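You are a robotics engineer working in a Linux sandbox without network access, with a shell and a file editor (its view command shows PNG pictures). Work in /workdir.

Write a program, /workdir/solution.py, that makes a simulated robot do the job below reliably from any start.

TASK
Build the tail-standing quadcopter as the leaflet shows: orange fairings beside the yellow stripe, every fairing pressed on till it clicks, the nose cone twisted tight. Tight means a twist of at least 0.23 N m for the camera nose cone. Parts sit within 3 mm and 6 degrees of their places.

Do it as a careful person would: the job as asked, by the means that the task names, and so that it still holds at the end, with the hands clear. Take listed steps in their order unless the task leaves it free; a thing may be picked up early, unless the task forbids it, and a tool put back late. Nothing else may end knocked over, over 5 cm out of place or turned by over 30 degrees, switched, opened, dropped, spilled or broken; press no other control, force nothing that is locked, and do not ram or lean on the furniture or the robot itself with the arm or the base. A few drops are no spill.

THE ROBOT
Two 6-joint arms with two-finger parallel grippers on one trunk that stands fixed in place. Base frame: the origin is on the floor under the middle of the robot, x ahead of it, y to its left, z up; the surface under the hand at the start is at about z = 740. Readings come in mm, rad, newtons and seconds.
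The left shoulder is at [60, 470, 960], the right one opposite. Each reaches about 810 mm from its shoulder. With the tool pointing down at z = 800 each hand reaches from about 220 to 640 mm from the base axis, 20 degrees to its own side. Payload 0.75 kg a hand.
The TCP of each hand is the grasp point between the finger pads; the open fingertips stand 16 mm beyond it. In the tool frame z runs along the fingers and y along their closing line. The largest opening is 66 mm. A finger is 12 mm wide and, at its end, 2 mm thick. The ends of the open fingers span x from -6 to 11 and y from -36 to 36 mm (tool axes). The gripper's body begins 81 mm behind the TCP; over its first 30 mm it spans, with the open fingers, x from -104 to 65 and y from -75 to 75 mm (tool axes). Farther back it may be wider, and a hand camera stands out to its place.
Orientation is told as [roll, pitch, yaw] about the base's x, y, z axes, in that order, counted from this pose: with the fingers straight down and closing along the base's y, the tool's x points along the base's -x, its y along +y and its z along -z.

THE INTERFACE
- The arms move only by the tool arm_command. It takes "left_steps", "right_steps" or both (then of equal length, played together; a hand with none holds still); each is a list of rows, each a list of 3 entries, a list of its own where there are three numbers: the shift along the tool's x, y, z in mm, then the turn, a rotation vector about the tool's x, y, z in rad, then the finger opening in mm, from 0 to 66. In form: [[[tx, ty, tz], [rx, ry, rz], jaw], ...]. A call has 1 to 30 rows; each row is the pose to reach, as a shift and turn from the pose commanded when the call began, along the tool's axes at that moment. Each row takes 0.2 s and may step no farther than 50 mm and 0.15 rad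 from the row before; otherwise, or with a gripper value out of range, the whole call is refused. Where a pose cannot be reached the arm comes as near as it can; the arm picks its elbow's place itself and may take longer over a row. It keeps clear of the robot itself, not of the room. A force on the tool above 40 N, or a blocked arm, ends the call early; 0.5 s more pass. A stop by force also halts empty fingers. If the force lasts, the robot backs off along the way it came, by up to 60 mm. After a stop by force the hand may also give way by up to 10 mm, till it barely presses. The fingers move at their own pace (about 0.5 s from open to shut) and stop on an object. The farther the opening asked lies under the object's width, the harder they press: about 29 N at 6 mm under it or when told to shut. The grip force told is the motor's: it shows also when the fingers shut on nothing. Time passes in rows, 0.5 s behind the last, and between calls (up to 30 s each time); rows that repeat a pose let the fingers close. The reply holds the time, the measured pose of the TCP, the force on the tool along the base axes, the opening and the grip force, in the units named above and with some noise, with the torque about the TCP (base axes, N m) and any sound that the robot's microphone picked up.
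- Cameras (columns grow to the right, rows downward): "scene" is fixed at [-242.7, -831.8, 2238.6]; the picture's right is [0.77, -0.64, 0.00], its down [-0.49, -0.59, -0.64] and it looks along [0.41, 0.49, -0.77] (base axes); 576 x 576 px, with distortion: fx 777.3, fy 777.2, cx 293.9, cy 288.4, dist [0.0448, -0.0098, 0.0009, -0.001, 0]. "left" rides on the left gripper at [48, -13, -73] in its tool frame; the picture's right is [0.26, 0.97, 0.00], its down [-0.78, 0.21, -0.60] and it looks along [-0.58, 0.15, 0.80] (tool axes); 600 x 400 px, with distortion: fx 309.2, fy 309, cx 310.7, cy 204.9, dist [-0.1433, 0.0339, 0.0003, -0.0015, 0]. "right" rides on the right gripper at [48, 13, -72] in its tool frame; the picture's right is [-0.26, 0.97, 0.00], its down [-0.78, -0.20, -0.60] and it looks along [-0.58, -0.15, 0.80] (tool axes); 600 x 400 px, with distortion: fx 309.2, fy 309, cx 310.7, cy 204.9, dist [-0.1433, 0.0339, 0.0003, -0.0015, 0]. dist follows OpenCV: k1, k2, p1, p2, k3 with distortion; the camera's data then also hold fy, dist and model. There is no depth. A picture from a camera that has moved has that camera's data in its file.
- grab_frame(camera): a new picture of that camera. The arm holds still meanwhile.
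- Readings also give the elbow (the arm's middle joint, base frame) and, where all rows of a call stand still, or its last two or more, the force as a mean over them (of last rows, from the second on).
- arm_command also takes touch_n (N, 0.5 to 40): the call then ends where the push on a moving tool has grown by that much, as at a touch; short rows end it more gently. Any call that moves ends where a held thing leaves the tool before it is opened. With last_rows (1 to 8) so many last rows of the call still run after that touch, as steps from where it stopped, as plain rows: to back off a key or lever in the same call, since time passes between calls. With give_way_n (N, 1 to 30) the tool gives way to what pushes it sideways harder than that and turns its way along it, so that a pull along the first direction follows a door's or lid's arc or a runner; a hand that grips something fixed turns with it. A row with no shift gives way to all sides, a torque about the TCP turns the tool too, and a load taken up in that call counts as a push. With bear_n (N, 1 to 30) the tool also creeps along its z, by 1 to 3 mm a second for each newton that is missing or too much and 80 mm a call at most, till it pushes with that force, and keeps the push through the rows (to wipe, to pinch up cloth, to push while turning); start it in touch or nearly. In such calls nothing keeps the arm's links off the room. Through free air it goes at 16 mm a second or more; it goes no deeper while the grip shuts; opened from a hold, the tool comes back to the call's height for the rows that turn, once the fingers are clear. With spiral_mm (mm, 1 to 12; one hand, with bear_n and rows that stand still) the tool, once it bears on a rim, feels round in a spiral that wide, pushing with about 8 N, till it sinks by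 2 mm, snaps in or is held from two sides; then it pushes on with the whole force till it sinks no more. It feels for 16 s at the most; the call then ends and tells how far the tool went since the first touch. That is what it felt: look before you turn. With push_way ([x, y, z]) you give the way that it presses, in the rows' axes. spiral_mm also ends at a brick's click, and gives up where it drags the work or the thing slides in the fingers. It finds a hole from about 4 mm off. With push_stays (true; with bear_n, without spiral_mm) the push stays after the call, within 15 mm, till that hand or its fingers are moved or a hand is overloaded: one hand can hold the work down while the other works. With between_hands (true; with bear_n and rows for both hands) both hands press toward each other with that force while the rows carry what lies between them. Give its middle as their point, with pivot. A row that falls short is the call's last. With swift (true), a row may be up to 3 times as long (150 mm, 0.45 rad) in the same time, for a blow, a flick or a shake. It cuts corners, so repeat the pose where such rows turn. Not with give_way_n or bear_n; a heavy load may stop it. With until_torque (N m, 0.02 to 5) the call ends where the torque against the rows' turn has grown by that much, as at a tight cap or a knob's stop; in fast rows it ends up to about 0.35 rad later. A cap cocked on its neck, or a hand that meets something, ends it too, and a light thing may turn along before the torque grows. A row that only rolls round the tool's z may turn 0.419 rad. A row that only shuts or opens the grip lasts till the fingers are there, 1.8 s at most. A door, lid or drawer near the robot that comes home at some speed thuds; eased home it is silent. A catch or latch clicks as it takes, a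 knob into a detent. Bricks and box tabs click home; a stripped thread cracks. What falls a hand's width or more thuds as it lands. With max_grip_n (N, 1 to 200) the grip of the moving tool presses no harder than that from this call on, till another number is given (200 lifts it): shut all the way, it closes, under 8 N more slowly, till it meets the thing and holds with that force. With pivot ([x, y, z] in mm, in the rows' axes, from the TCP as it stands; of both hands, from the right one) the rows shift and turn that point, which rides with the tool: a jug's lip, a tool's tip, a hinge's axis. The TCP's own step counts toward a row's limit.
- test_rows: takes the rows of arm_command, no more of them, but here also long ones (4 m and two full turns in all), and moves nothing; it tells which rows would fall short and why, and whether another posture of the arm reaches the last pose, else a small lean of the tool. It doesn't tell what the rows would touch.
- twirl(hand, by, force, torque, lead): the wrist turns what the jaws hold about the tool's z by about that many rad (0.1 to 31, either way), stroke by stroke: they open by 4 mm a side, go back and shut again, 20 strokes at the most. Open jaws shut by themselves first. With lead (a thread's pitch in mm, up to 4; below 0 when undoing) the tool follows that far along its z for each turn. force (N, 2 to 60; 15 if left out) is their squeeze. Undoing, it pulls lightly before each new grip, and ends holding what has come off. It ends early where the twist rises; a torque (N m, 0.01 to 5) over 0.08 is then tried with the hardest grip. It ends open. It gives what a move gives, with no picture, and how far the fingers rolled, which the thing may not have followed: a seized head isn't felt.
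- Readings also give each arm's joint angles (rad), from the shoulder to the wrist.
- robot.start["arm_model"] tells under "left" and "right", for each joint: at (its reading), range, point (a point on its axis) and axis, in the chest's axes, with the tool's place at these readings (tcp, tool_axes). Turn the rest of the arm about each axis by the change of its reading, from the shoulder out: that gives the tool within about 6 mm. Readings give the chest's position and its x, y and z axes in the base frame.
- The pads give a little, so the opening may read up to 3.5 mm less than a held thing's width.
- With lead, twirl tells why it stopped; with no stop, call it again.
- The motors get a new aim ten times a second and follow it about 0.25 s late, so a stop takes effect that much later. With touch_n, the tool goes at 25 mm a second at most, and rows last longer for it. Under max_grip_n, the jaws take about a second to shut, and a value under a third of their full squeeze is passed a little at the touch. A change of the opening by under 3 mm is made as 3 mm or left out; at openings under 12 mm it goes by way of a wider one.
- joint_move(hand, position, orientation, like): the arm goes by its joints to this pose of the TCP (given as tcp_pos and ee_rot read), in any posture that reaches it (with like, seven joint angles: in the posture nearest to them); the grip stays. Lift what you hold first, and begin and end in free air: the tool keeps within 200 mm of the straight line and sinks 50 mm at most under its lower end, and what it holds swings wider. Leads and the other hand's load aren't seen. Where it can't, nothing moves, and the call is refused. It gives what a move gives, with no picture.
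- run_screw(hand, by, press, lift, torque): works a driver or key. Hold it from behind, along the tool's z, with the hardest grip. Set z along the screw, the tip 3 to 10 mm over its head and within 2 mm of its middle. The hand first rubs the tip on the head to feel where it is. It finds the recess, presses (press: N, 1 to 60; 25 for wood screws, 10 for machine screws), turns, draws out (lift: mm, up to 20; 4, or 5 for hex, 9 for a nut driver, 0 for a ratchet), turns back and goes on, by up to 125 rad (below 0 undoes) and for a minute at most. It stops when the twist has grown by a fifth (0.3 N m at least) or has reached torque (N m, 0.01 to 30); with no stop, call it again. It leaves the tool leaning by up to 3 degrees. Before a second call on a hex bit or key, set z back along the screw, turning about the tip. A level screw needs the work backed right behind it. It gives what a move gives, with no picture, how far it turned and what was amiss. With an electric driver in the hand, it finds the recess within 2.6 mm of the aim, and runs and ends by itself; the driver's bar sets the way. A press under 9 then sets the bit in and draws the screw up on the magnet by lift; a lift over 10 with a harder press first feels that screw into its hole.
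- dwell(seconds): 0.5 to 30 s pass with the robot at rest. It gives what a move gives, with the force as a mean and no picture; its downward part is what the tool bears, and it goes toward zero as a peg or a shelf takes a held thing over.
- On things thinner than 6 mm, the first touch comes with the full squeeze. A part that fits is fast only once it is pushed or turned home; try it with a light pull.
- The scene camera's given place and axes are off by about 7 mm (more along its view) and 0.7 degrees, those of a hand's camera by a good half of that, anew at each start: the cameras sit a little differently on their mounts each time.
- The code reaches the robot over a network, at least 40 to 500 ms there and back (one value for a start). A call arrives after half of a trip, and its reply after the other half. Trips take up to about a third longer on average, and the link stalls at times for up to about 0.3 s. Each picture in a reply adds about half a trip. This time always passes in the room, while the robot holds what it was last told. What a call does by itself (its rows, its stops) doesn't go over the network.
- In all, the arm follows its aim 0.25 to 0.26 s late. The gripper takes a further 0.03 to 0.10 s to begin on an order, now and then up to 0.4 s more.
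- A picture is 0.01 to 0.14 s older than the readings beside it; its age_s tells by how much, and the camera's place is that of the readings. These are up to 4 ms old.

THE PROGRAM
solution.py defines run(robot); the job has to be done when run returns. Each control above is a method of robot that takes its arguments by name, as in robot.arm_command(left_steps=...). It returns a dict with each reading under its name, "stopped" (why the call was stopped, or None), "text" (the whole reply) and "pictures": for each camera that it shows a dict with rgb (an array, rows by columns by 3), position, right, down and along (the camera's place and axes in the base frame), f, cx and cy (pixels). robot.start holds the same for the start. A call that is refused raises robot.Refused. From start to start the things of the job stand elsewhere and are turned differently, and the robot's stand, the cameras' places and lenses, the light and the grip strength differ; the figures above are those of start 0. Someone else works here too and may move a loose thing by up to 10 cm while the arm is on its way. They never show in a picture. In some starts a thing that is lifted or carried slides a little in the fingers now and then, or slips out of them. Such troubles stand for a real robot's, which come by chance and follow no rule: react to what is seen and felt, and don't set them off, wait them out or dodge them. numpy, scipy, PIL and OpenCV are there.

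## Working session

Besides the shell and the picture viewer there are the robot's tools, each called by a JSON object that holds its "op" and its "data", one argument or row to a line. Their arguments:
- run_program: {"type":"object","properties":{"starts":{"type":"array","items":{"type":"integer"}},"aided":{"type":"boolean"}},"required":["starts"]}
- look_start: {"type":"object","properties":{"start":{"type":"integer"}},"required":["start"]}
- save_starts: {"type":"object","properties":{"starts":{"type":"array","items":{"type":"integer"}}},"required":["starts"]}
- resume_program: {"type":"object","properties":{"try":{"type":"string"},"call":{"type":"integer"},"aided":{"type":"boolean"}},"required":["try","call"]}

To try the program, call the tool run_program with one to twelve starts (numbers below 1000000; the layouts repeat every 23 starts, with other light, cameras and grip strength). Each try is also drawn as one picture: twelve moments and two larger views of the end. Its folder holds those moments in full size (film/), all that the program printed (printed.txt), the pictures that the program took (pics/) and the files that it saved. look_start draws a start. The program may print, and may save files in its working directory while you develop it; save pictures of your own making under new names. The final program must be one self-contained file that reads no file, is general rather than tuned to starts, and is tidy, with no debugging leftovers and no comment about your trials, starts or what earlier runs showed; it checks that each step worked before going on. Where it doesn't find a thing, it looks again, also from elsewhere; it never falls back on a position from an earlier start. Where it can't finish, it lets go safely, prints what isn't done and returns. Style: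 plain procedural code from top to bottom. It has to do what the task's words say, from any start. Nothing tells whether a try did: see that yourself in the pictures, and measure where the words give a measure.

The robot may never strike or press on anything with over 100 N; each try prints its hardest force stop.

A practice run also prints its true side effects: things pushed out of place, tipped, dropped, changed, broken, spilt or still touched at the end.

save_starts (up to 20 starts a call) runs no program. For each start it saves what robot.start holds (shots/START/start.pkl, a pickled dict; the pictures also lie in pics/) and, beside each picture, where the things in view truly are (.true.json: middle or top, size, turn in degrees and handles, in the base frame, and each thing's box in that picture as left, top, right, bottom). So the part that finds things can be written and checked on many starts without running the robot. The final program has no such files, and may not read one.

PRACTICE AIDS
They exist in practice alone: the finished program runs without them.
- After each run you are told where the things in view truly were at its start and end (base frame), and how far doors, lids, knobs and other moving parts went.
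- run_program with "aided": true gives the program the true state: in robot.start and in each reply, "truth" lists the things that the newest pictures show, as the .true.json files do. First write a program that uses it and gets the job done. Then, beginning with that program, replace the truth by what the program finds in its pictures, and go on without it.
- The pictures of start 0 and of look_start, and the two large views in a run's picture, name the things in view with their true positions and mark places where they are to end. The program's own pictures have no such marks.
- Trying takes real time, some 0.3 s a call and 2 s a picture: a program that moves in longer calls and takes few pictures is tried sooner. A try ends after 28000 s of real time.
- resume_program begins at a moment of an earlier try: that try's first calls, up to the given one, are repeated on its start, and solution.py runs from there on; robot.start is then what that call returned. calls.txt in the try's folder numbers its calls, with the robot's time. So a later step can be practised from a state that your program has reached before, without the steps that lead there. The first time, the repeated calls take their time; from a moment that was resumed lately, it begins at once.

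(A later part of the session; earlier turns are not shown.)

View /workdir/v/m1.png

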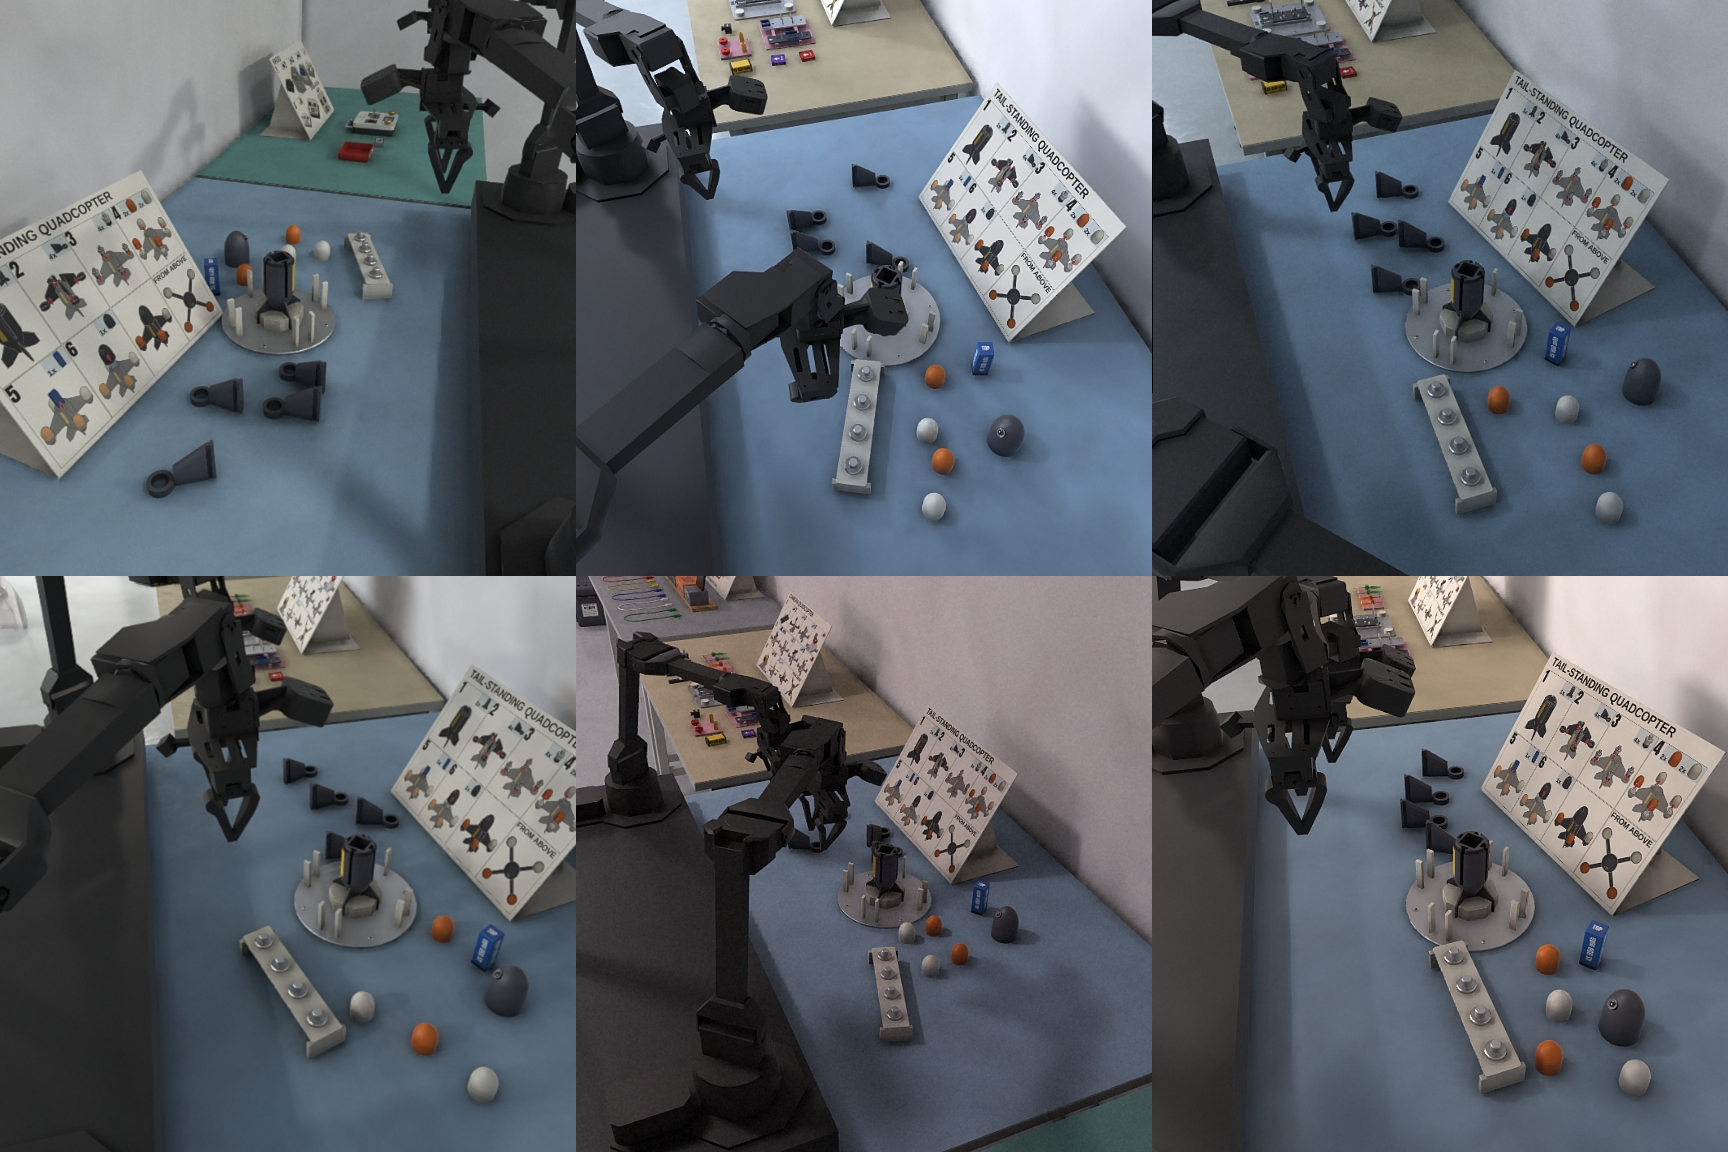

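```bash
cd /workdir; python3 -c "
import pickle, numpy as np, json, cv2
R={}
for i in list(range(23)):
    T={}
    for c in ['scene','left','right']:
        for t in json.load(open(f'shots/{i}/pics/000_{c}.true.json'))['things']:
            T[(t['name'],tuple(t['centre']))]=t
    f=[T[k]['centre'] for k in T if 'fusel' in k[0]][0]
    for k,t in T.items():
        R.setdefault(k[0],[]).append([t['centre'][0],t['centre'][1],t['centre'][1]-f[1],t['yaw'],np.hypot(t['centre'][0]-f[0],t['centre'][1]-f[1]), np.hypot(t['centre'][0]-60,abs(t['centre'][1])-470)])
np.set_printoptions(suppress=True,precision=0)
for k,v in R.items():
    v=np.array(v); print(k,len(v),v.min(0),v.max(0))
"
```

```text
wing 92 [404.  37. 103. -37. 121. 375.] [667. 413. 413.  41. 413. 665.]
wing motor 92 [ 320. -408. -374.  -38.  140.  331.] [502. -72. -72.  38. 402. 533.]
blue battery 23 [ 633. -306. -208.  -73.  158.  632.] [709. -55. -55. -15. 255. 754.]
white fairing 46 [ 470. -479. -405.  -38.  140.  447.] [ 707. -122. -110.   34.  413.  688.]
orange fairing 46 [ 471. -429. -346.  -34.  123.  435.] [645. -53. -53.  37. 349. 712.]
camera nose cone 23 [ 639. -320. -299. -129.  243.  610.] [ 763. -171. -171.  -57.  340.  755.]
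motor stand 18 [ 371. -327. -296. -128.  200.  376.] [ 498. -150. -150.  -57.  321.  486.]
striped fuselage 23 [ 525. -100.    0.  -90.    0.  594.] [525.   0.   0. -90.   0. 661.]
scrap tray 2 [ 545. -980. -980.  -90.  980.  704.] [ 545. -980. -980.  -90.  980.  704.]
```

```bash
cd /workdir; mkdir -p src; cat > src/x_base.py <<'EOF'
import time, pickle
import numpy as np, cv2
from scipy.spatial.transform import Rotation as Rot
np.set_printoptions(suppress=True, precision=2, linewidth=200)
DOWN = np.diag([-1., 1., -1.])
def rpy(r, p, y): return Rot.from_euler('xyz', [r, p, y]).as_matrix() @ DOWN
def deg(r, p, y): return rpy(*np.radians([r, p, y]))
class S: pass
G = S()
def init(robot):
    G.robot = robot; G.last = robot.start; G.cmd = {}; G.jaw = {}; G.log = []
    for h in ('left', 'right'):
        G.cmd[h] = read(h); G.jaw[h] = 66.
def read(h, r=None):
    r = r or G.last
    return np.array(r[h + '_tcp_pos'], float), rpy(*r[h + '_ee_rot'])
def show(h, tag=''):
    r = G.last; p, R = read(h)
    print(tag, 't=%.1f' % r['clock'], h, p, np.degrees(r[h + '_ee_rot']), 'cmd-', G.cmd[h][0] - p, np.degrees(Rot.from_matrix(G.cmd[h][1] @ R.T).as_rotvec()), 'F', r[h + '_wrist_force'], 'M', r[h + '_moment'], 'w', r[h + '_gripper_width'], r[h + '_grasp_force'], r['stopped'], list(r.get('pictures', {})))
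def move(h, p=None, R=None, jaw=None, step=30., rstep=0.12, hold=0, **kw):
    p0, R0 = G.cmd[h]
    p = p0 if p is None else np.array(p, float); R = R0 if R is None else R
    if jaw is not None: G.jaw[h] = jaw
    d = R0.T @ (p - p0); w = Rot.from_matrix(R0.T @ R).as_rotvec()
    n = int(max(1, np.ceil(np.linalg.norm(d) / step), np.ceil(np.linalg.norm(w) / rstep)))
    n = min(n, 30 - hold)
    rows = [[list(d * k / n), list(w * k / n), G.jaw[h]] for k in range(1, n + 1)]
    rows += [rows[-1]] * hold
    G.last = G.robot.arm_command(**{h + '_steps': rows}, **kw)
    G.cmd[h] = (p, R)
    return G.last
def snap(c, tag=''):
    r = G.robot.grab_frame(camera=c); G.last = r
    G.log.append(dict(tag=tag, cam=c, r=r))
    return r['pictures'][c]
def dump():
    pickle.dump(G.log, open('log.pkl', 'wb'))
EOF
cat > src/e1.py <<'EOF'
def run(robot):
    init(robot)
    print([a for a in dir(robot) if not a.startswith('_')])
    r = move('right', [380, -300, 1000], deg(0, 0, 0)); show('right'); print(r['text']); print(r.keys())
    for p, o in [([480, 150, 1000], (0, -20, 0)), ([560, 130, 1000], (0, -25, 0)), ([600, 60, 960], (0, -25, 0)), ([600, 200, 960], (0, -25, 0)), ([600, 60, 920], (0, -15, 0)), ([600, 200, 920], (0, -15, 0))]:
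        move('left', p, deg(*o)); show('left'); snap('left', 'leaf')
    print(G.last['text']); print(G.last.keys()); print(G.last.get('truth'))
    move('left', [480, 30, 1000], deg(0, 0, 0)); show('left'); snap('left', 'fus')
    for p, o in [([480, 0, 950], (0, 0, 0)), ([525, 0, 930], (0, 0, 0)), ([525, 0, 905], (0, 0, 0)), ([540, 0, 930], (0, 30, 0)), ([450, 0, 920], (0, 0, 0)), ([420, 0, 900], (0, -25, 0)), ([500, 40, 920], (0, 0, -45)), ([525, 40, 920], (0, 0, -90))]:
        move('left', p, deg(*o)); show('left'); snap('left', 'fus')
    move('left', [450, 300, 980], deg(0, 0, 0)); show('left'); snap('left', 'wings')
    snap('scene')
    dump()
EOF
cat src/x_base.py src/e1.py > solution.py
```

```text
(no output)
```

{"op": "run_program", "data": {
  "starts": [0],
  "aided": true
}}

```text
start 0: the program ran to its end; ended at 28 s after 34 calls; force stops 0; side effects: none; picture: runs/004_start0/film.png
truly, at the start (base frame, mm): wing middle [564.0, 131.0, 772.0], turned 19.0 degrees; wing motor middle [451.0, -175.0, 771.0], turned -38.0 degrees; wing middle [473.0, 229.0, 772.0], turned -7.0 degrees; wing motor middle [418.0, -218.0, 771.0], turned -38.0 degrees; wing middle [404.0, 320.0, 772.0], turned -17.0 degrees; wing motor middle [385.0, -260.0, 771.0], turned -38.0 degrees; wing middle [532.0, 406.0, 772.0], turned -8.0 degrees; wing motor middle [352.0, -303.0, 771.0], turned -38.0 degrees; blue battery middle [682.0, -196.0, 777.0], turned -67.0 degrees; white fairing middle [612.0, -233.0, 761.0], turned 1.0 degrees; white fairing middle [625.0, -387.0, 761.0], turned -30.0 degrees; orange fairing middle [551.0, -174.0, 761.0], turned 14.0 degrees; orange fairing middle [546.0, -271.0, 761.0], turned 6.0 degrees; camera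 nose cone middle [686.0, -299.0, 778.0], turned -77.0 degrees; motor stand middle [402.0, -239.0, 759.0], turned -128.0 degrees; striped fuselage middle [525.0, 0.0, 812.0], turned -90.0 degrees
truly, at the end (base frame, mm): wing middle [564.0, 131.0, 772.0], turned 19.0 degrees; wing motor middle [451.0, -175.0, 771.0], turned -38.0 degrees; wing middle [473.0, 229.0, 772.0], turned -7.0 degrees; wing motor middle [418.0, -218.0, 771.0], turned -38.0 degrees; wing middle [404.0, 320.0, 772.0], turned -17.0 degrees; wing motor middle [385.0, -260.0, 771.0], turned -38.0 degrees; wing middle [532.0, 406.0, 772.0], turned -8.0 degrees; wing motor middle [352.0, -303.0, 771.0], turned -38.0 degrees; blue battery middle [682.0, -196.0, 777.0], turned -67.0 degrees; white fairing middle [612.0, -233.0, 761.0], turned 1.0 degrees; white fairing middle [625.0, -387.0, 761.0], turned -30.0 degrees; orange fairing middle [546.0, -271.0, 761.0], turned 6.0 degrees; camera nose cone middle [686.0, -299.0, 778.0], turned -77.0 degrees; motor stand middle [402.0, -239.0, 759.0], turned -128.0 degrees; striped fuselage middle [525.0, 0.0, 812.0], turned -90.0 degrees
tilt': 0, 'foot_top_z': [740.0, 782.0]}, {'name': 'white fairing', 'centre': [625.0, -387.0, 761.0], 'size': [35.0, 35.0, 42.0], 'yaw': -30.0, 'tilt': 0, 'foot_top_z': [740.0, 782.0]}, {'name': 'orange fairing', 'centre': [551.0, -174.0, 761.0], 'size': [35.0, 35.0, 42.0], 'yaw': 14.0, 'tilt': 0, 'foot_top_z': [740.0, 782.0]}, {'name': 'orange fairing', 'centre': [546.0, -271.0, 761.0], 'size': [35.0, 35.0, 42.0], 'yaw': 6.0, 'tilt': 0, 'foot_top_z': [740.0, 782.0]}, {'name': 'camera nose cone', 'centre': [686.0, -299.0, 778.0], 'size': [56.0, 56.0, 76.0], 'yaw': -77.0, 'tilt': 0, 'foot_top_z': [740.0, 816.0]}, {'name':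 'motor stand', 'centre': [402.0, -239.0, 759.0], 'size': [220.0, 60.0, 38.0], 'yaw': -128.0, 'tilt': 0, 'foot_top_z': [740.0, 778.0]}, {'name': 'leaflet', 'centre': [769.0, 76.0, 873.0], 'size': [420.0, 193.0, 265.0], 'yaw': -92.0, 'tilt': 0, 'foot_top_z': [740.0, 1005.0]}]
 t=13.1 left [ 453.8   92.5 1028.6] [-0.4  -1.83 -0.11] cmd- [ 26.2 -62.5 -28.6] [0.4  1.83 0.12] F [-11.0, 10.6, -4.7] M [0.02, -0.1, -0.07] w 66.0 0.1 None []
 t=14.1 left [455.1  63.6 977.2] [ 0.   -1.32  0.  ] cmd- [ 24.9 -63.6 -27.2] [0.   1.32 0.  ] F [-8.2, 9.6, -2.8] M [0.08, 0.0, -0.07] w 66.0 0.0 None []
 t=14.9 left [457.   61.4 974.5] [-0.17 -1.49  0.  ] cmd- [ 68.  -61.4 -44.5] [0.17 1.49 0.  ] F [-7.0, 7.1, -1.1] M [-0.06, -0.04, 0.03] w 66.0 0.1 None []
 t=15.8 left [457.8  60.7 936.2] [ 0.8  -0.57 -0.11] cmd- [ 67.2 -60.7 -31.2] [-0.8   0.57  0.11] F [15.9, -16.2, 1.6] M [0.08, 0.02, 0.01] w 66.0 0.0 None []
 t=16.7 left [459.8  61.3 954.3] [-0.52  1.09  0.  ] cmd- [ 80.2 -61.3 -24.3] [ 0.5  28.91 -0.14] F [-7.7, 7.3, -0.6] M [0.03, -0.11, 0.11] w 66.0 0.1 None []
 t=18.4 left [385.8  62.4 891.5] [  0.69 -27.79  -0.4 ] cmd- [ 64.2 -62.4  28.5] [-0.58 27.79  0.23] F [6.7, -9.6, -3.0] M [0.04, 0.05, -0.02] w 66.0 0.0 None []
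 t=19.9 left [371.   61.2 871.4] [ -1.6  -53.57   1.6 ] cmd- [ 49.  -61.2  28.6] [ 0.85 28.58 -0.54] F [0.2, -1.6, 3.0] M [-0.02, 0.1, -0.03] w 66.0 0.0 None []
 t=22.2 left [426.6 103.6 916.8] [ 20.91 -19.31 -48.7 ] cmd- [ 73.4 -63.6   3.2] [-0.24 28.17  0.1 ] F [-2.7, 4.0, -3.6] M [-0.09, -0.08, 0.05] w 66.0 0.0 None []
 t=24.2 left [448.5 103.4 935. ] [ 28.48  -0.11 -89.9 ] cmd- [ 76.5 -63.4 -15. ] [ 0.09 28.48 -0.13] F [-6.5, 8.1, -0.3] M [0.07, -0.01, 0.06] w 66.0 0.0 None []
 t=27.7 left [356.9 361.6 949.6] [ -0.52 -28.42  -0.17] cmd- [ 93.1 -61.6  30.4] [ 0.55 28.42  0.3 ] F [6.4, -4.1, 0.9] M [0.12, 0.1, 0.0] w 66.0 0.1 None []
```

```bash
cd /workdir; ls runs/004_start0 runs/004_start0/pics | head -40; cut -c1-420 runs/004_start0/printed.txt | head -64; cat runs/004_start0/calls.txt | cut -c1-200| head
```

```text
runs/004_start0:
calls.txt
film
film.png
log.pkl
pics
printed.txt
solution.py

runs/004_start0/pics:
000_left.json
000_left.png
000_right.json
000_right.png
000_scene.json
000_scene.png
003_left.json
003_left.png
005_left.json
005_left.png
008_left.json
008_left.png
010_left.json
010_left.png
012_left.json
012_left.png
015_left.json
015_left.png
017_left.json
017_left.png
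019_left.json
019_left.png
021_left.json
021_left.png
023_left.json
023_left.png
026_left.json
026_left.png
028_left.json
028_left.png
['Refused', 'start']
 t=1.2 right [ 381.8 -298.2  997.9] [-0.23  0.63 -0.29] cmd- [-1.8 -1.8  2.1] [ 0.23 -0.63  0.29] F [7.9, 4.9, 0.9] M [-0.1, 0.07, -0.09] w 66.0 0.0 None []
clock: 1.2
left_tcp_pos: [331.6, 122.8, 1016.5]
left_ee_rot: [0.013, 0.01, -0.003]
left_wrist_force: [3.5, -5.2, 2.5]
left_moment: [0.09, 0.0, 0.07]
left_gripper_width: 66.0
left_grasp_force: 0.1
left_joint angles: [0.906, 0.297, 0.0, 1.318, 0.002, 1.545, 0.902]
left_elbow: [148.9, 356.0, 1229.0]
right_tcp_pos: [381.8, -298.2, 997.9]
right_ee_rot: [-0.004, 0.011, -0.005]
right_wrist_force: [7.9, 4.9, 0.9]
right_moment: [-0.1, 0.07, -0.09]
right_gripper_width: 66.0
right_grasp_force: 0.0
right_joint angles: [0.49, 0.045, 0.0, 1.724, 0.002, 1.384, 0.494]
right_elbow: [124.0, -435.9, 1256.9]
right joints allow a turn about the tool's z of: [2.443, -3.491]
chest position: [-0.1, 0.1, 960.0]
chest axes: [[1.0, 0.0, 0.0], [0.0, 1.0, 0.0], [0.0, 0.0, 1.0]]
dict_keys(['stopped', 'text', 'clock', 'left_tcp_pos', 'left_ee_rot', 'left_wrist_force', 'left_moment', 'left_gripper_width', 'left_grasp_force', 'left_joint angles', 'left_elbow', 'right_tcp_pos', 'right_ee_rot', 'right_wrist_force', 'right_moment', 'right_gripper_width', 'right_grasp_force', 'right_joint angles', 'right_elbow', "right joints allow a turn about the tool's z of", 'chest position', 'chest axes', 'tru
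 t=2.9 left [476.2 150.  999.5] [  0.   -19.19   0.4 ] cmd- [3.8 0.  0.5] [ 0.   -0.81 -0.4 ] F [-8.9, 8.5, -2.6] M [-0.02, 0.15, 0.14] w 66.0 0.0 None []
 t=4.3 left [556.5 128.3 999.6] [ -0.29 -24.41   0.29] cmd- [3.5 1.7 0.4] [ 0.26 -0.59 -0.17] F [-12.9, 10.2, -4.8] M [-0.13, -0.02, 0.05] w 66.0 0.2 None []
 t=5.5 left [577.4 100.8 982. ] [ -0.23 -24.52   0.69] cmd- [ 22.6 -40.8 -22. ] [ 0.21 -0.48 -0.59] F [-4.0, 3.9, -0.1] M [-0.06, -0.05, 0.03] w 66.0 0.1 None []
 t=7.3 left [576.7 239.  971.5] [ -0.11 -23.78   0.4 ] cmd- [ 23.3 -39.  -11.5] [ 0.11 -1.22 -0.35] F [12.3, -7.9, 1.0] M [0.07, 0.06, 0.11] w 66.0 0.0 None []
 t=9.1 left [577.7 119.6 955.2] [ -0.97 -16.9    0.4 ] cmd- [ 22.3 -59.6 -35.2] [ 0.93  1.91 -0.13] F [-5.3, 4.4, 1.0] M [-0.02, -0.09, -0.05] w 66.0 0.1 None []
 t=10.8 left [575.9 261.4 937.1] [ -0.23 -15.01   0.52] cmd- [ 24.1 -61.4 -17.1] [ 0.22  0.01 -0.46] F [13.8, -6.9, 0.8] M [0.07, 0.07, 0.08] w 66.0 0.1 None []
taken
dict_keys(['stopped', 'text', 'taken', 'truth', 'pictures'])
[{'name': 'wing', 'centre': [564.0, 131.0, 772.0], 'size': [90.0, 33.0, 64.0], 'yaw': 19.0, 'tilt': 0, 'foot_top_z': [740.0, 804.0]}, {'name': 'wing motor', 'centre': [451.0, -175.0, 771.0], 'size': [28.0, 28.0, 49.0], 'yaw': -38.0, 'tilt': 0, 'foot_top_z': [747.0, 796.0]}, {'name': 'wing', 'centre': [473.0, 229.0, 772.0], 'size': [90.0, 33.0, 64.0], 'yaw': -7.0, 'tilt': 0, 'foot_top_z': [740.0, 804.0]}, {'name': 'wi
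 t=13.1 left [ 453.8   92.5 1028.6] [-0.4  -1.83 -0.11] cmd- [ 26.2 -62.5 -28.6] [0.4  1.83 0.12] F [-11.0, 10.6, -4.7] M [0.02, -0.1, -0.07] w 66.0 0.1 None []
 t=14.1 left [455.1  63.6 977.2] [ 0.   -1.32  0.  ] cmd- [ 24.9 -63.6 -27.2] [0.   1.32 0.  ] F [-8.2, 9.6, -2.8] M [0.08, 0.0, -0.07] w 66.0 0.0 None []
 t=14.9 left [457.   61.4 974.5] [-0.17 -1.49  0.  ] cmd- [ 68.  -61.4 -44.5] [0.17 1.49 0.  ] F [-7.0, 7.1, -1.1] M [-0.06, -0.04, 0.03] w 66.0 0.1 None []
 t=15.8 left [457.8  60.7 936.2] [ 0.8  -0.57 -0.11] cmd- [ 67.2 -60.7 -31.2] [-0.8   0.57  0.11] F [15.9, -16.2, 1.6] M [0.08, 0.02, 0.01] w 66.0 0.0 None []
 t=16.7 left [459.8  61.3 954.3] [-0.52  1.09  0.  ] cmd- [ 80.2 -61.3 -24.3] [ 0.5  28.91 -0.14] F [-7.7, 7.3, -0.6] M [0.03, -0.11, 0.11] w 66.0 0.1 None []
 t=18.4 left [385.8  62.4 891.5] [  0.69 -27.79  -0.4 ] cmd- [ 64.2 -62.4  28.5] [-0.58 27.79  0.23] F [6.7, -9.6, -3.0] M [0.04, 0.05, -0.02] w 66.0 0.0 None []
 t=19.9 left [371.   61.2 871.4] [ -1.6  -53.57   1.6 ] cmd- [ 49.  -61.2  28.6] [ 0.85 28.58 -0.54] F [0.2, -1.6, 3.0] M [-0.02, 0.1, -0.03] w 66.0 0.0 None []
 t=22.2 left [426.6 103.6 916.8] [ 20.91 -19.31 -48.7 ] cmd- [ 73.4 -63.6   3.2] [-0.24 28.17  0.1 ] F [-2.7, 4.0, -3.6] M [-0.09, -0.08, 0.05] w 66.0 0.0 None []
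 t=24.2 left [448.5 103.4 935. ] [ 28.48  -0.11 -89.9 ] cmd- [ 76.5 -63.4 -15. ] [ 0.09 28.48 -0.13] F [-6.5, 8.1, -0.3] M [0.07, -0.01, 0.06] w 66.0 0.0 None []
 t=27.7 left [356.9 361.6 949.6] [ -0.52 -28.42  -0.17] cmd- [ 93.1 -61.6  30.4] [ 0.55 28.42  0.3 ] F [6.4, -4.1, 0.9] M [0.12, 0.1, 0.0] w 66.0 0.1 None []
1 1.2 s arm_command
2 2.9 s arm_command
3 3.0 s grab_frame
4 4.3 s arm_command
5 4.3 s grab_frame
6 5.5 s arm_command
7 5.5 s grab_frame
8 7.3 s arm_command
9 7.3 s grab_frame
10 9.1 s arm_command
```

```bash
cd /workdir; cat > mont.py <<'EOF'
import sys, pickle, numpy as np, cv2, glob
# usage: mont.py rundir out cols scale idx...
def load(run): return pickle.load(open(glob.glob(f'/workdir/runs/{run}*')[0]+'/log.pkl','rb'))
def mont(ims,out,cols,scale=1):
    ims=[cv2.resize(i,None,fx=scale,fy=scale,interpolation=cv2.INTER_CUBIC if scale>1 else cv2.INTER_AREA) if scale!=1 else i for i in ims]
    H=max(i.shape[0] for i in ims); W=max(i.shape[1] for i in ims)
    rows=(len(ims)+cols-1)//cols
    M=np.zeros((rows*H,cols*W,3),np.uint8)
    for k,i in enumerate(ims): M[k//cols*H:k//cols*H+i.shape[0],k%cols*W:k%cols*W+i.shape[1]]=i
    cv2.imwrite(out,M[...,::-1])
def gam(i,g=0.6): return (255*(i/255.)**g).astype(np.uint8)
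if __name__=='__main__':
    L=load(sys.argv[1]); g=float(sys.argv[4]); idx=[int(a) for a in sys.argv[5:]] or range(len(L))
    ims=[]
    for k in idx:
        i=gam(L[k]['r']['pictures'][L[k]['cam']]['rgb'],g)
        if L[k]['cam']!='scene': i=i[::-1,::-1]
        i=i.copy(); cv2.putText(i,f"{k} {L[k]['tag']}",(5,15),0,0.5,(255,255,0),1); ims.append(i)
    mont(ims,'/workdir/v/a.png',int(sys.argv[2]),float(sys.argv[3]))
EOF
python3 mont.py 004 2 1.5 1 1 2 4 5
```

```text
(no output)
```

View /workdir/v/a.png

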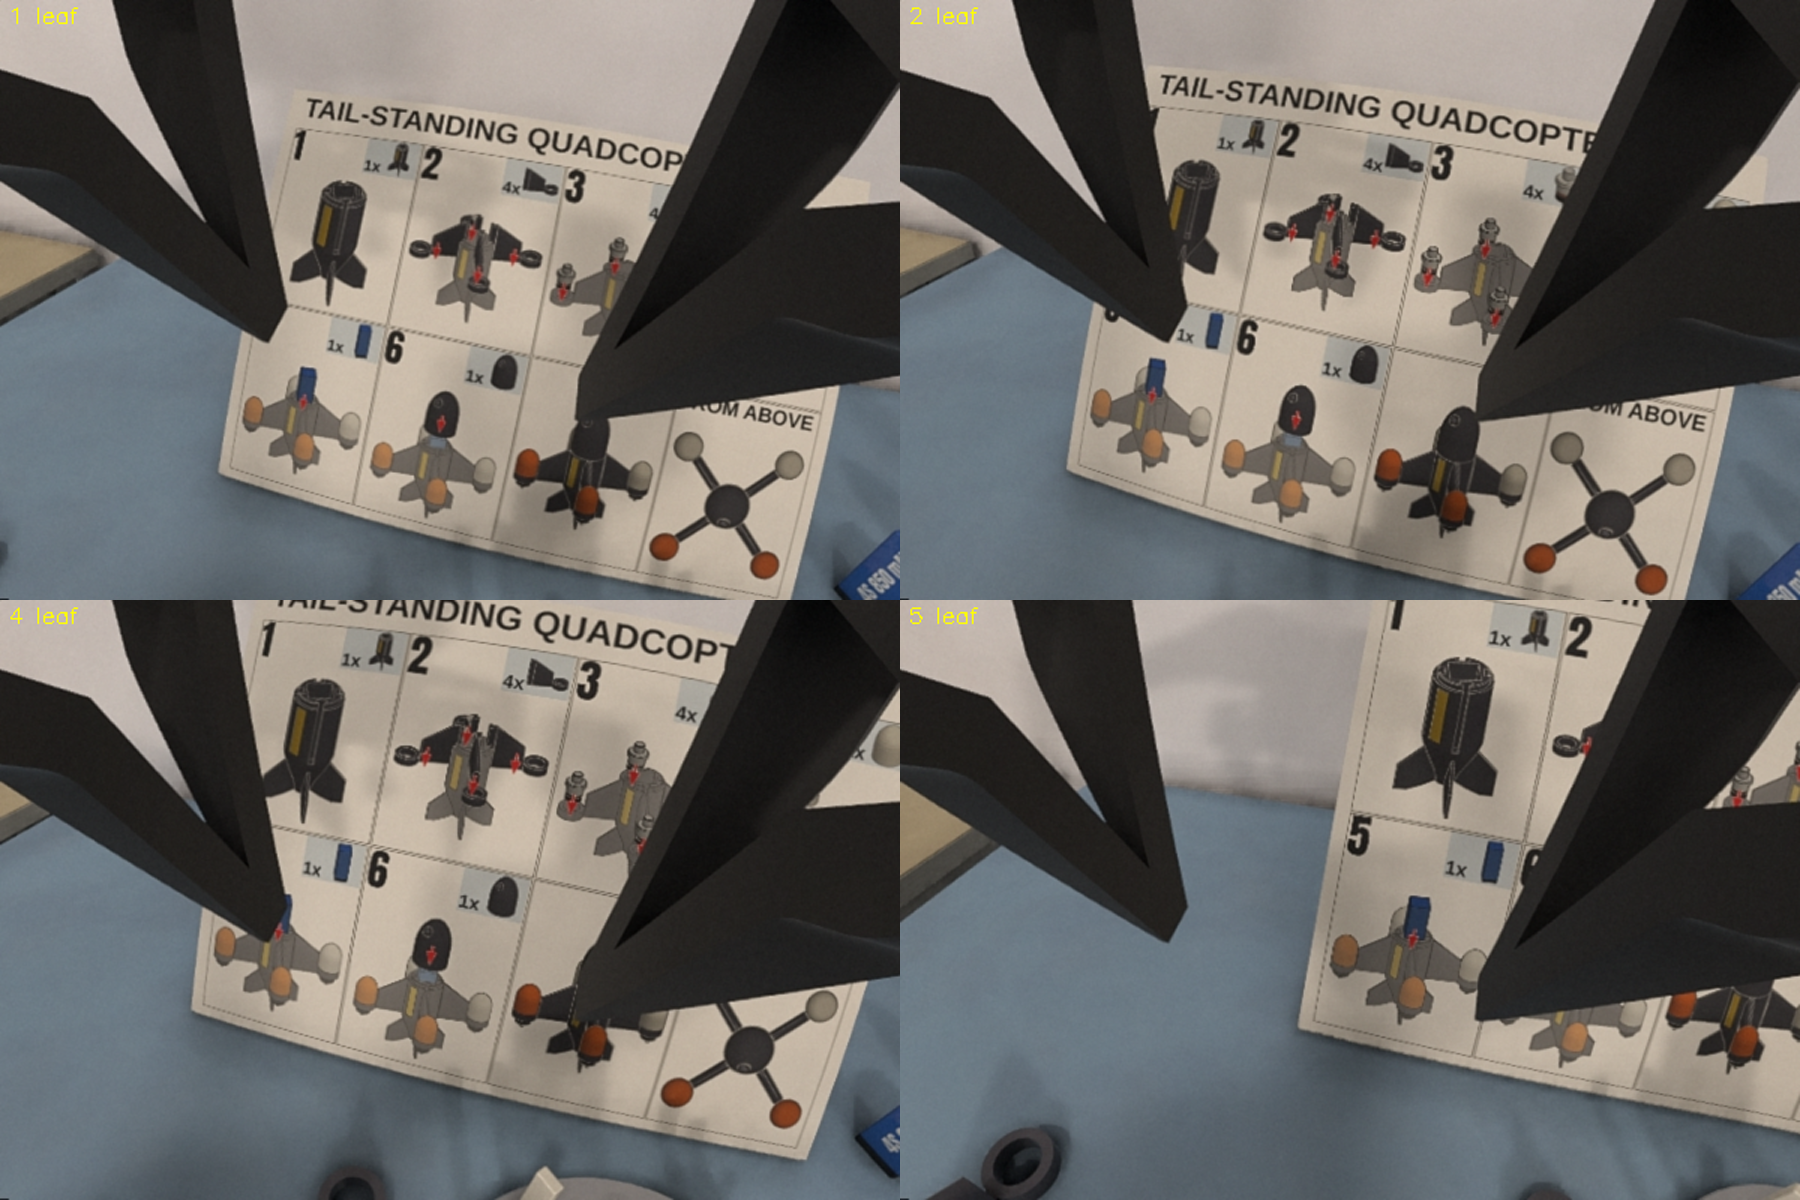

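```bash
cd /workdir; python3 mont.py 004 2 1.5 0.6 9 11 12 13
```

```text
(no output)
```

View /workdir/v/a.png

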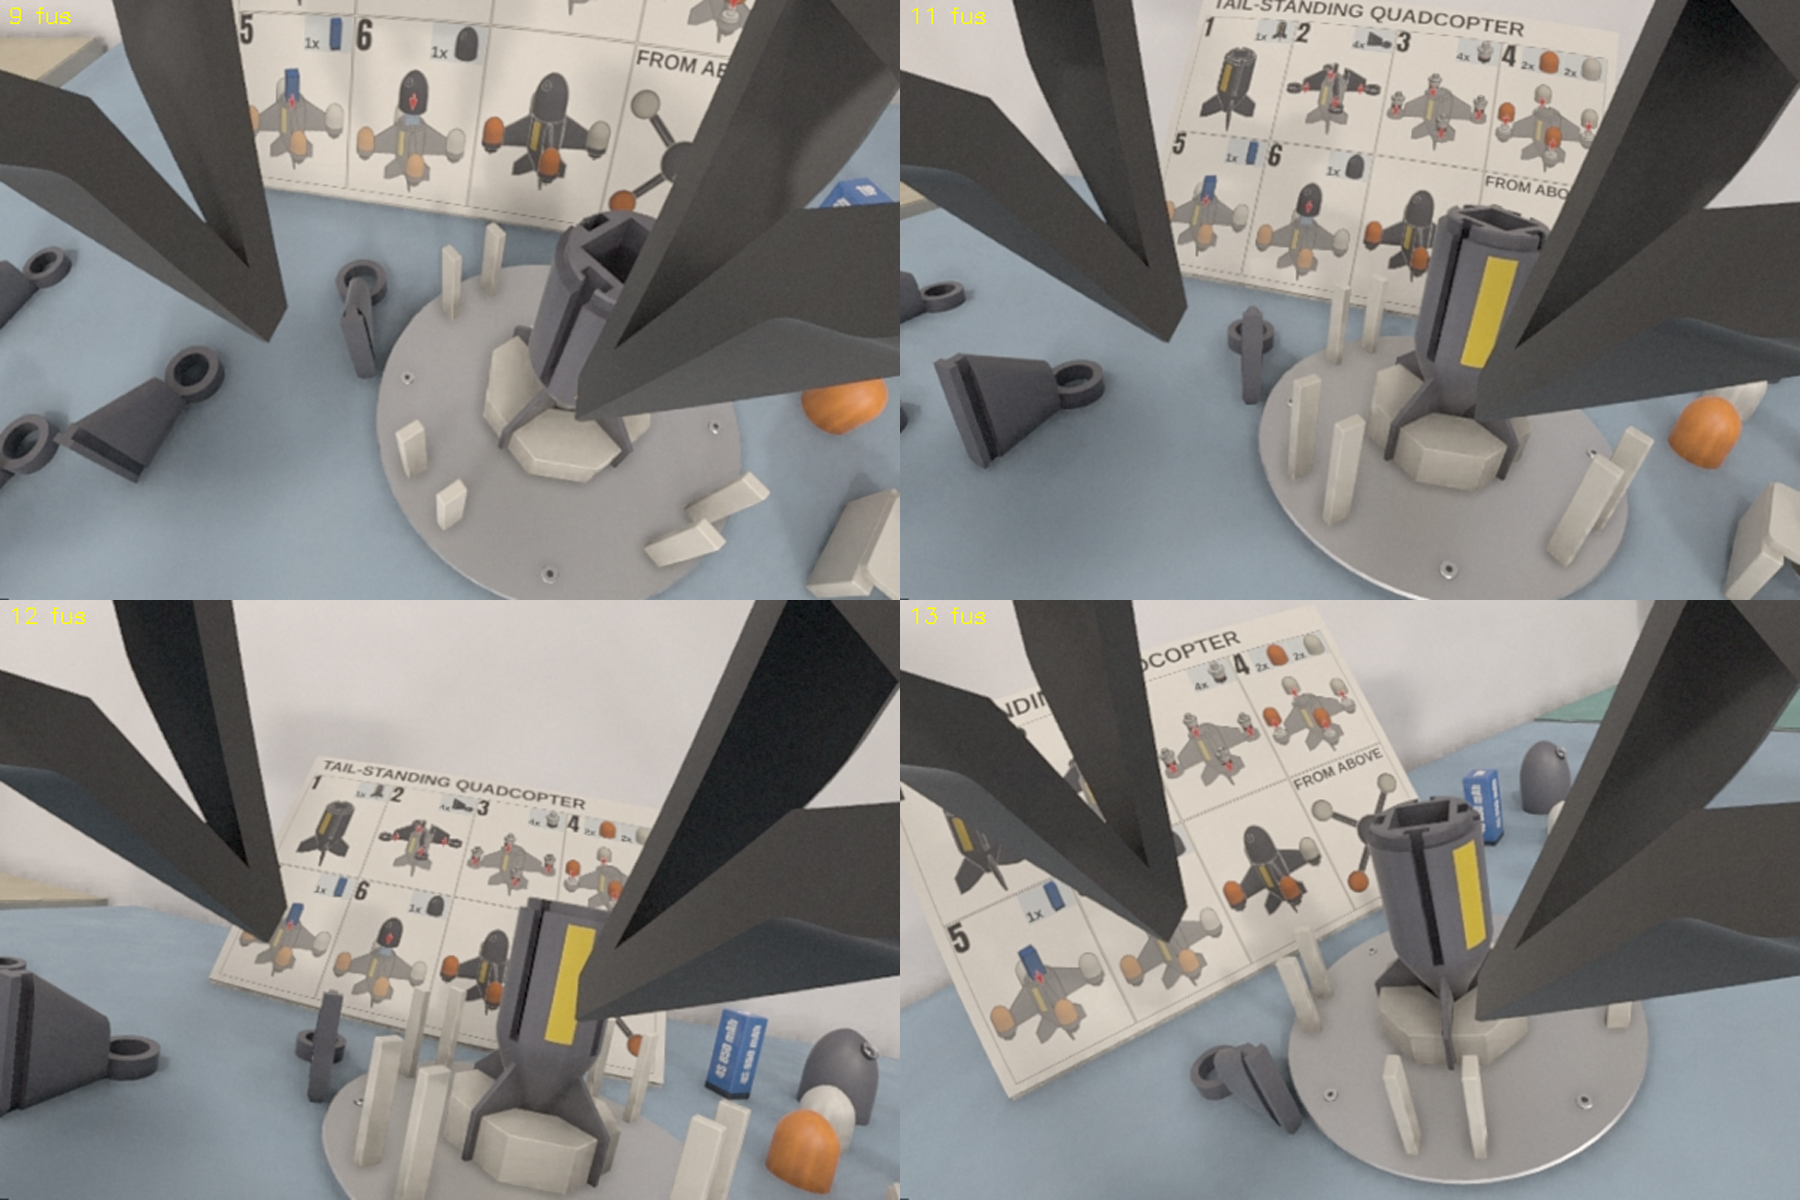

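```bash
cd /workdir
python3 - <<'EOF'
import pickle, numpy as np
np.set_printoptions(suppress=True, precision=3, linewidth=200)
from scipy.spatial.transform import Rotation as Rot
for st in [0,1,5]:
  s=pickle.load(open(f'shots/{st}/start.pkl','rb'))
  for h in ['left','right']:
    m=s['arm_model'][h]
    P=np.array(m['point']);A=np.array(m['axis']);q=np.array(m['at']);tcp=np.array(m['tcp']);T=np.array(m['tool_axes']).T
    # go to zero pose
    P=P.copy();A=A.copy()
    for j in range(7):
        if j==2: continue
        a=A[j]/np.linalg.norm(A[j]);R=Rot.from_rotvec(-a*q[j]).as_matrix()
        for k in range(j+1,7):
            P[k]=P[j]+R@(P[k]-P[j]);A[k]=R@A[k]
        tcp=P[j]+R@(tcp-P[j]);T=R@T
    if st==0: print(h,'\n',np.hstack([P,A]),'\n',tcp,'\n',T)
    else: print(h,tcp)
EOF
sed -n 1,30p runs/004_start0/calls.txt | tail -3; cat runs/004_start0/pics/012_left.json; ls runs/004_start0/film
```

```text
left 
 [[ 60.    470.    -48.      0.      0.     -1.   ]
 [ 60.    470.      0.     -0.      1.      0.   ]
 [ 60.    470.      0.      0.      0.      0.   ]
 [119.504 469.989 300.032  -0.      1.      0.   ]
 [119.546 469.98  500.03    0.      0.     -1.   ]
 [119.565 469.946 600.068  -0.      1.     -0.   ]
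 [119.598 470.042 704.793   0.     -0.     -1.   ]] 
 [119.474 469.997 799.812] 
 [[ 1.     0.001 -0.001]
 [-0.001  1.     0.   ]
 [ 0.001 -0.     1.   ]]
right 
 [[  60.    -470.     -48.1      0.       0.       1.   ]
 [  60.    -470.       0.       0.       1.       0.   ]
 [  60.    -470.       0.       0.       0.       0.   ]
 [ 119.601 -469.983  299.984    0.       1.       0.   ]
 [ 119.618 -469.969  499.961    0.       0.       1.   ]
 [ 119.676 -469.962  599.955    0.       1.      -0.   ]
 [ 119.675 -469.949  704.677    0.       0.       1.   ]] 
 [ 119.636 -469.951  799.696] 
 [[ 1.    -0.001 -0.001]
 [ 0.001  1.     0.   ]
 [ 0.001 -0.     1.   ]]
left [119.465 470.076 799.81 ]
right [ 119.386 -469.957  799.71 ]
left [119.424 469.997 799.744]
right [ 119.391 -469.987  799.766]
28 22.2 s arm_command
29 22.3 s grab_frame
30 24.2 s arm_command
{"position": [509.9, 107.4, 1009.0], "right": [-0.2492, 0.9646, -0.0871], "down": [0.5707, 0.219, 0.7914], "along": [0.7824, 0.1474, -0.6051], "f": 309.2, "cx": 310.7, "cy": 204.9, "fy": 309.0, "dist": [-0.1433, 0.0339, 0.0003, -0.0015, 0], "model": "radial", "age_s": 0.045}00_0s.png
01_5s.png
02_5s.png
03_11s.png
04_16s.png
05_16s.png
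06_22s.png
07_22s.png
08_28s.png
09_28s.png
10_28s.png
11_28s.png
```

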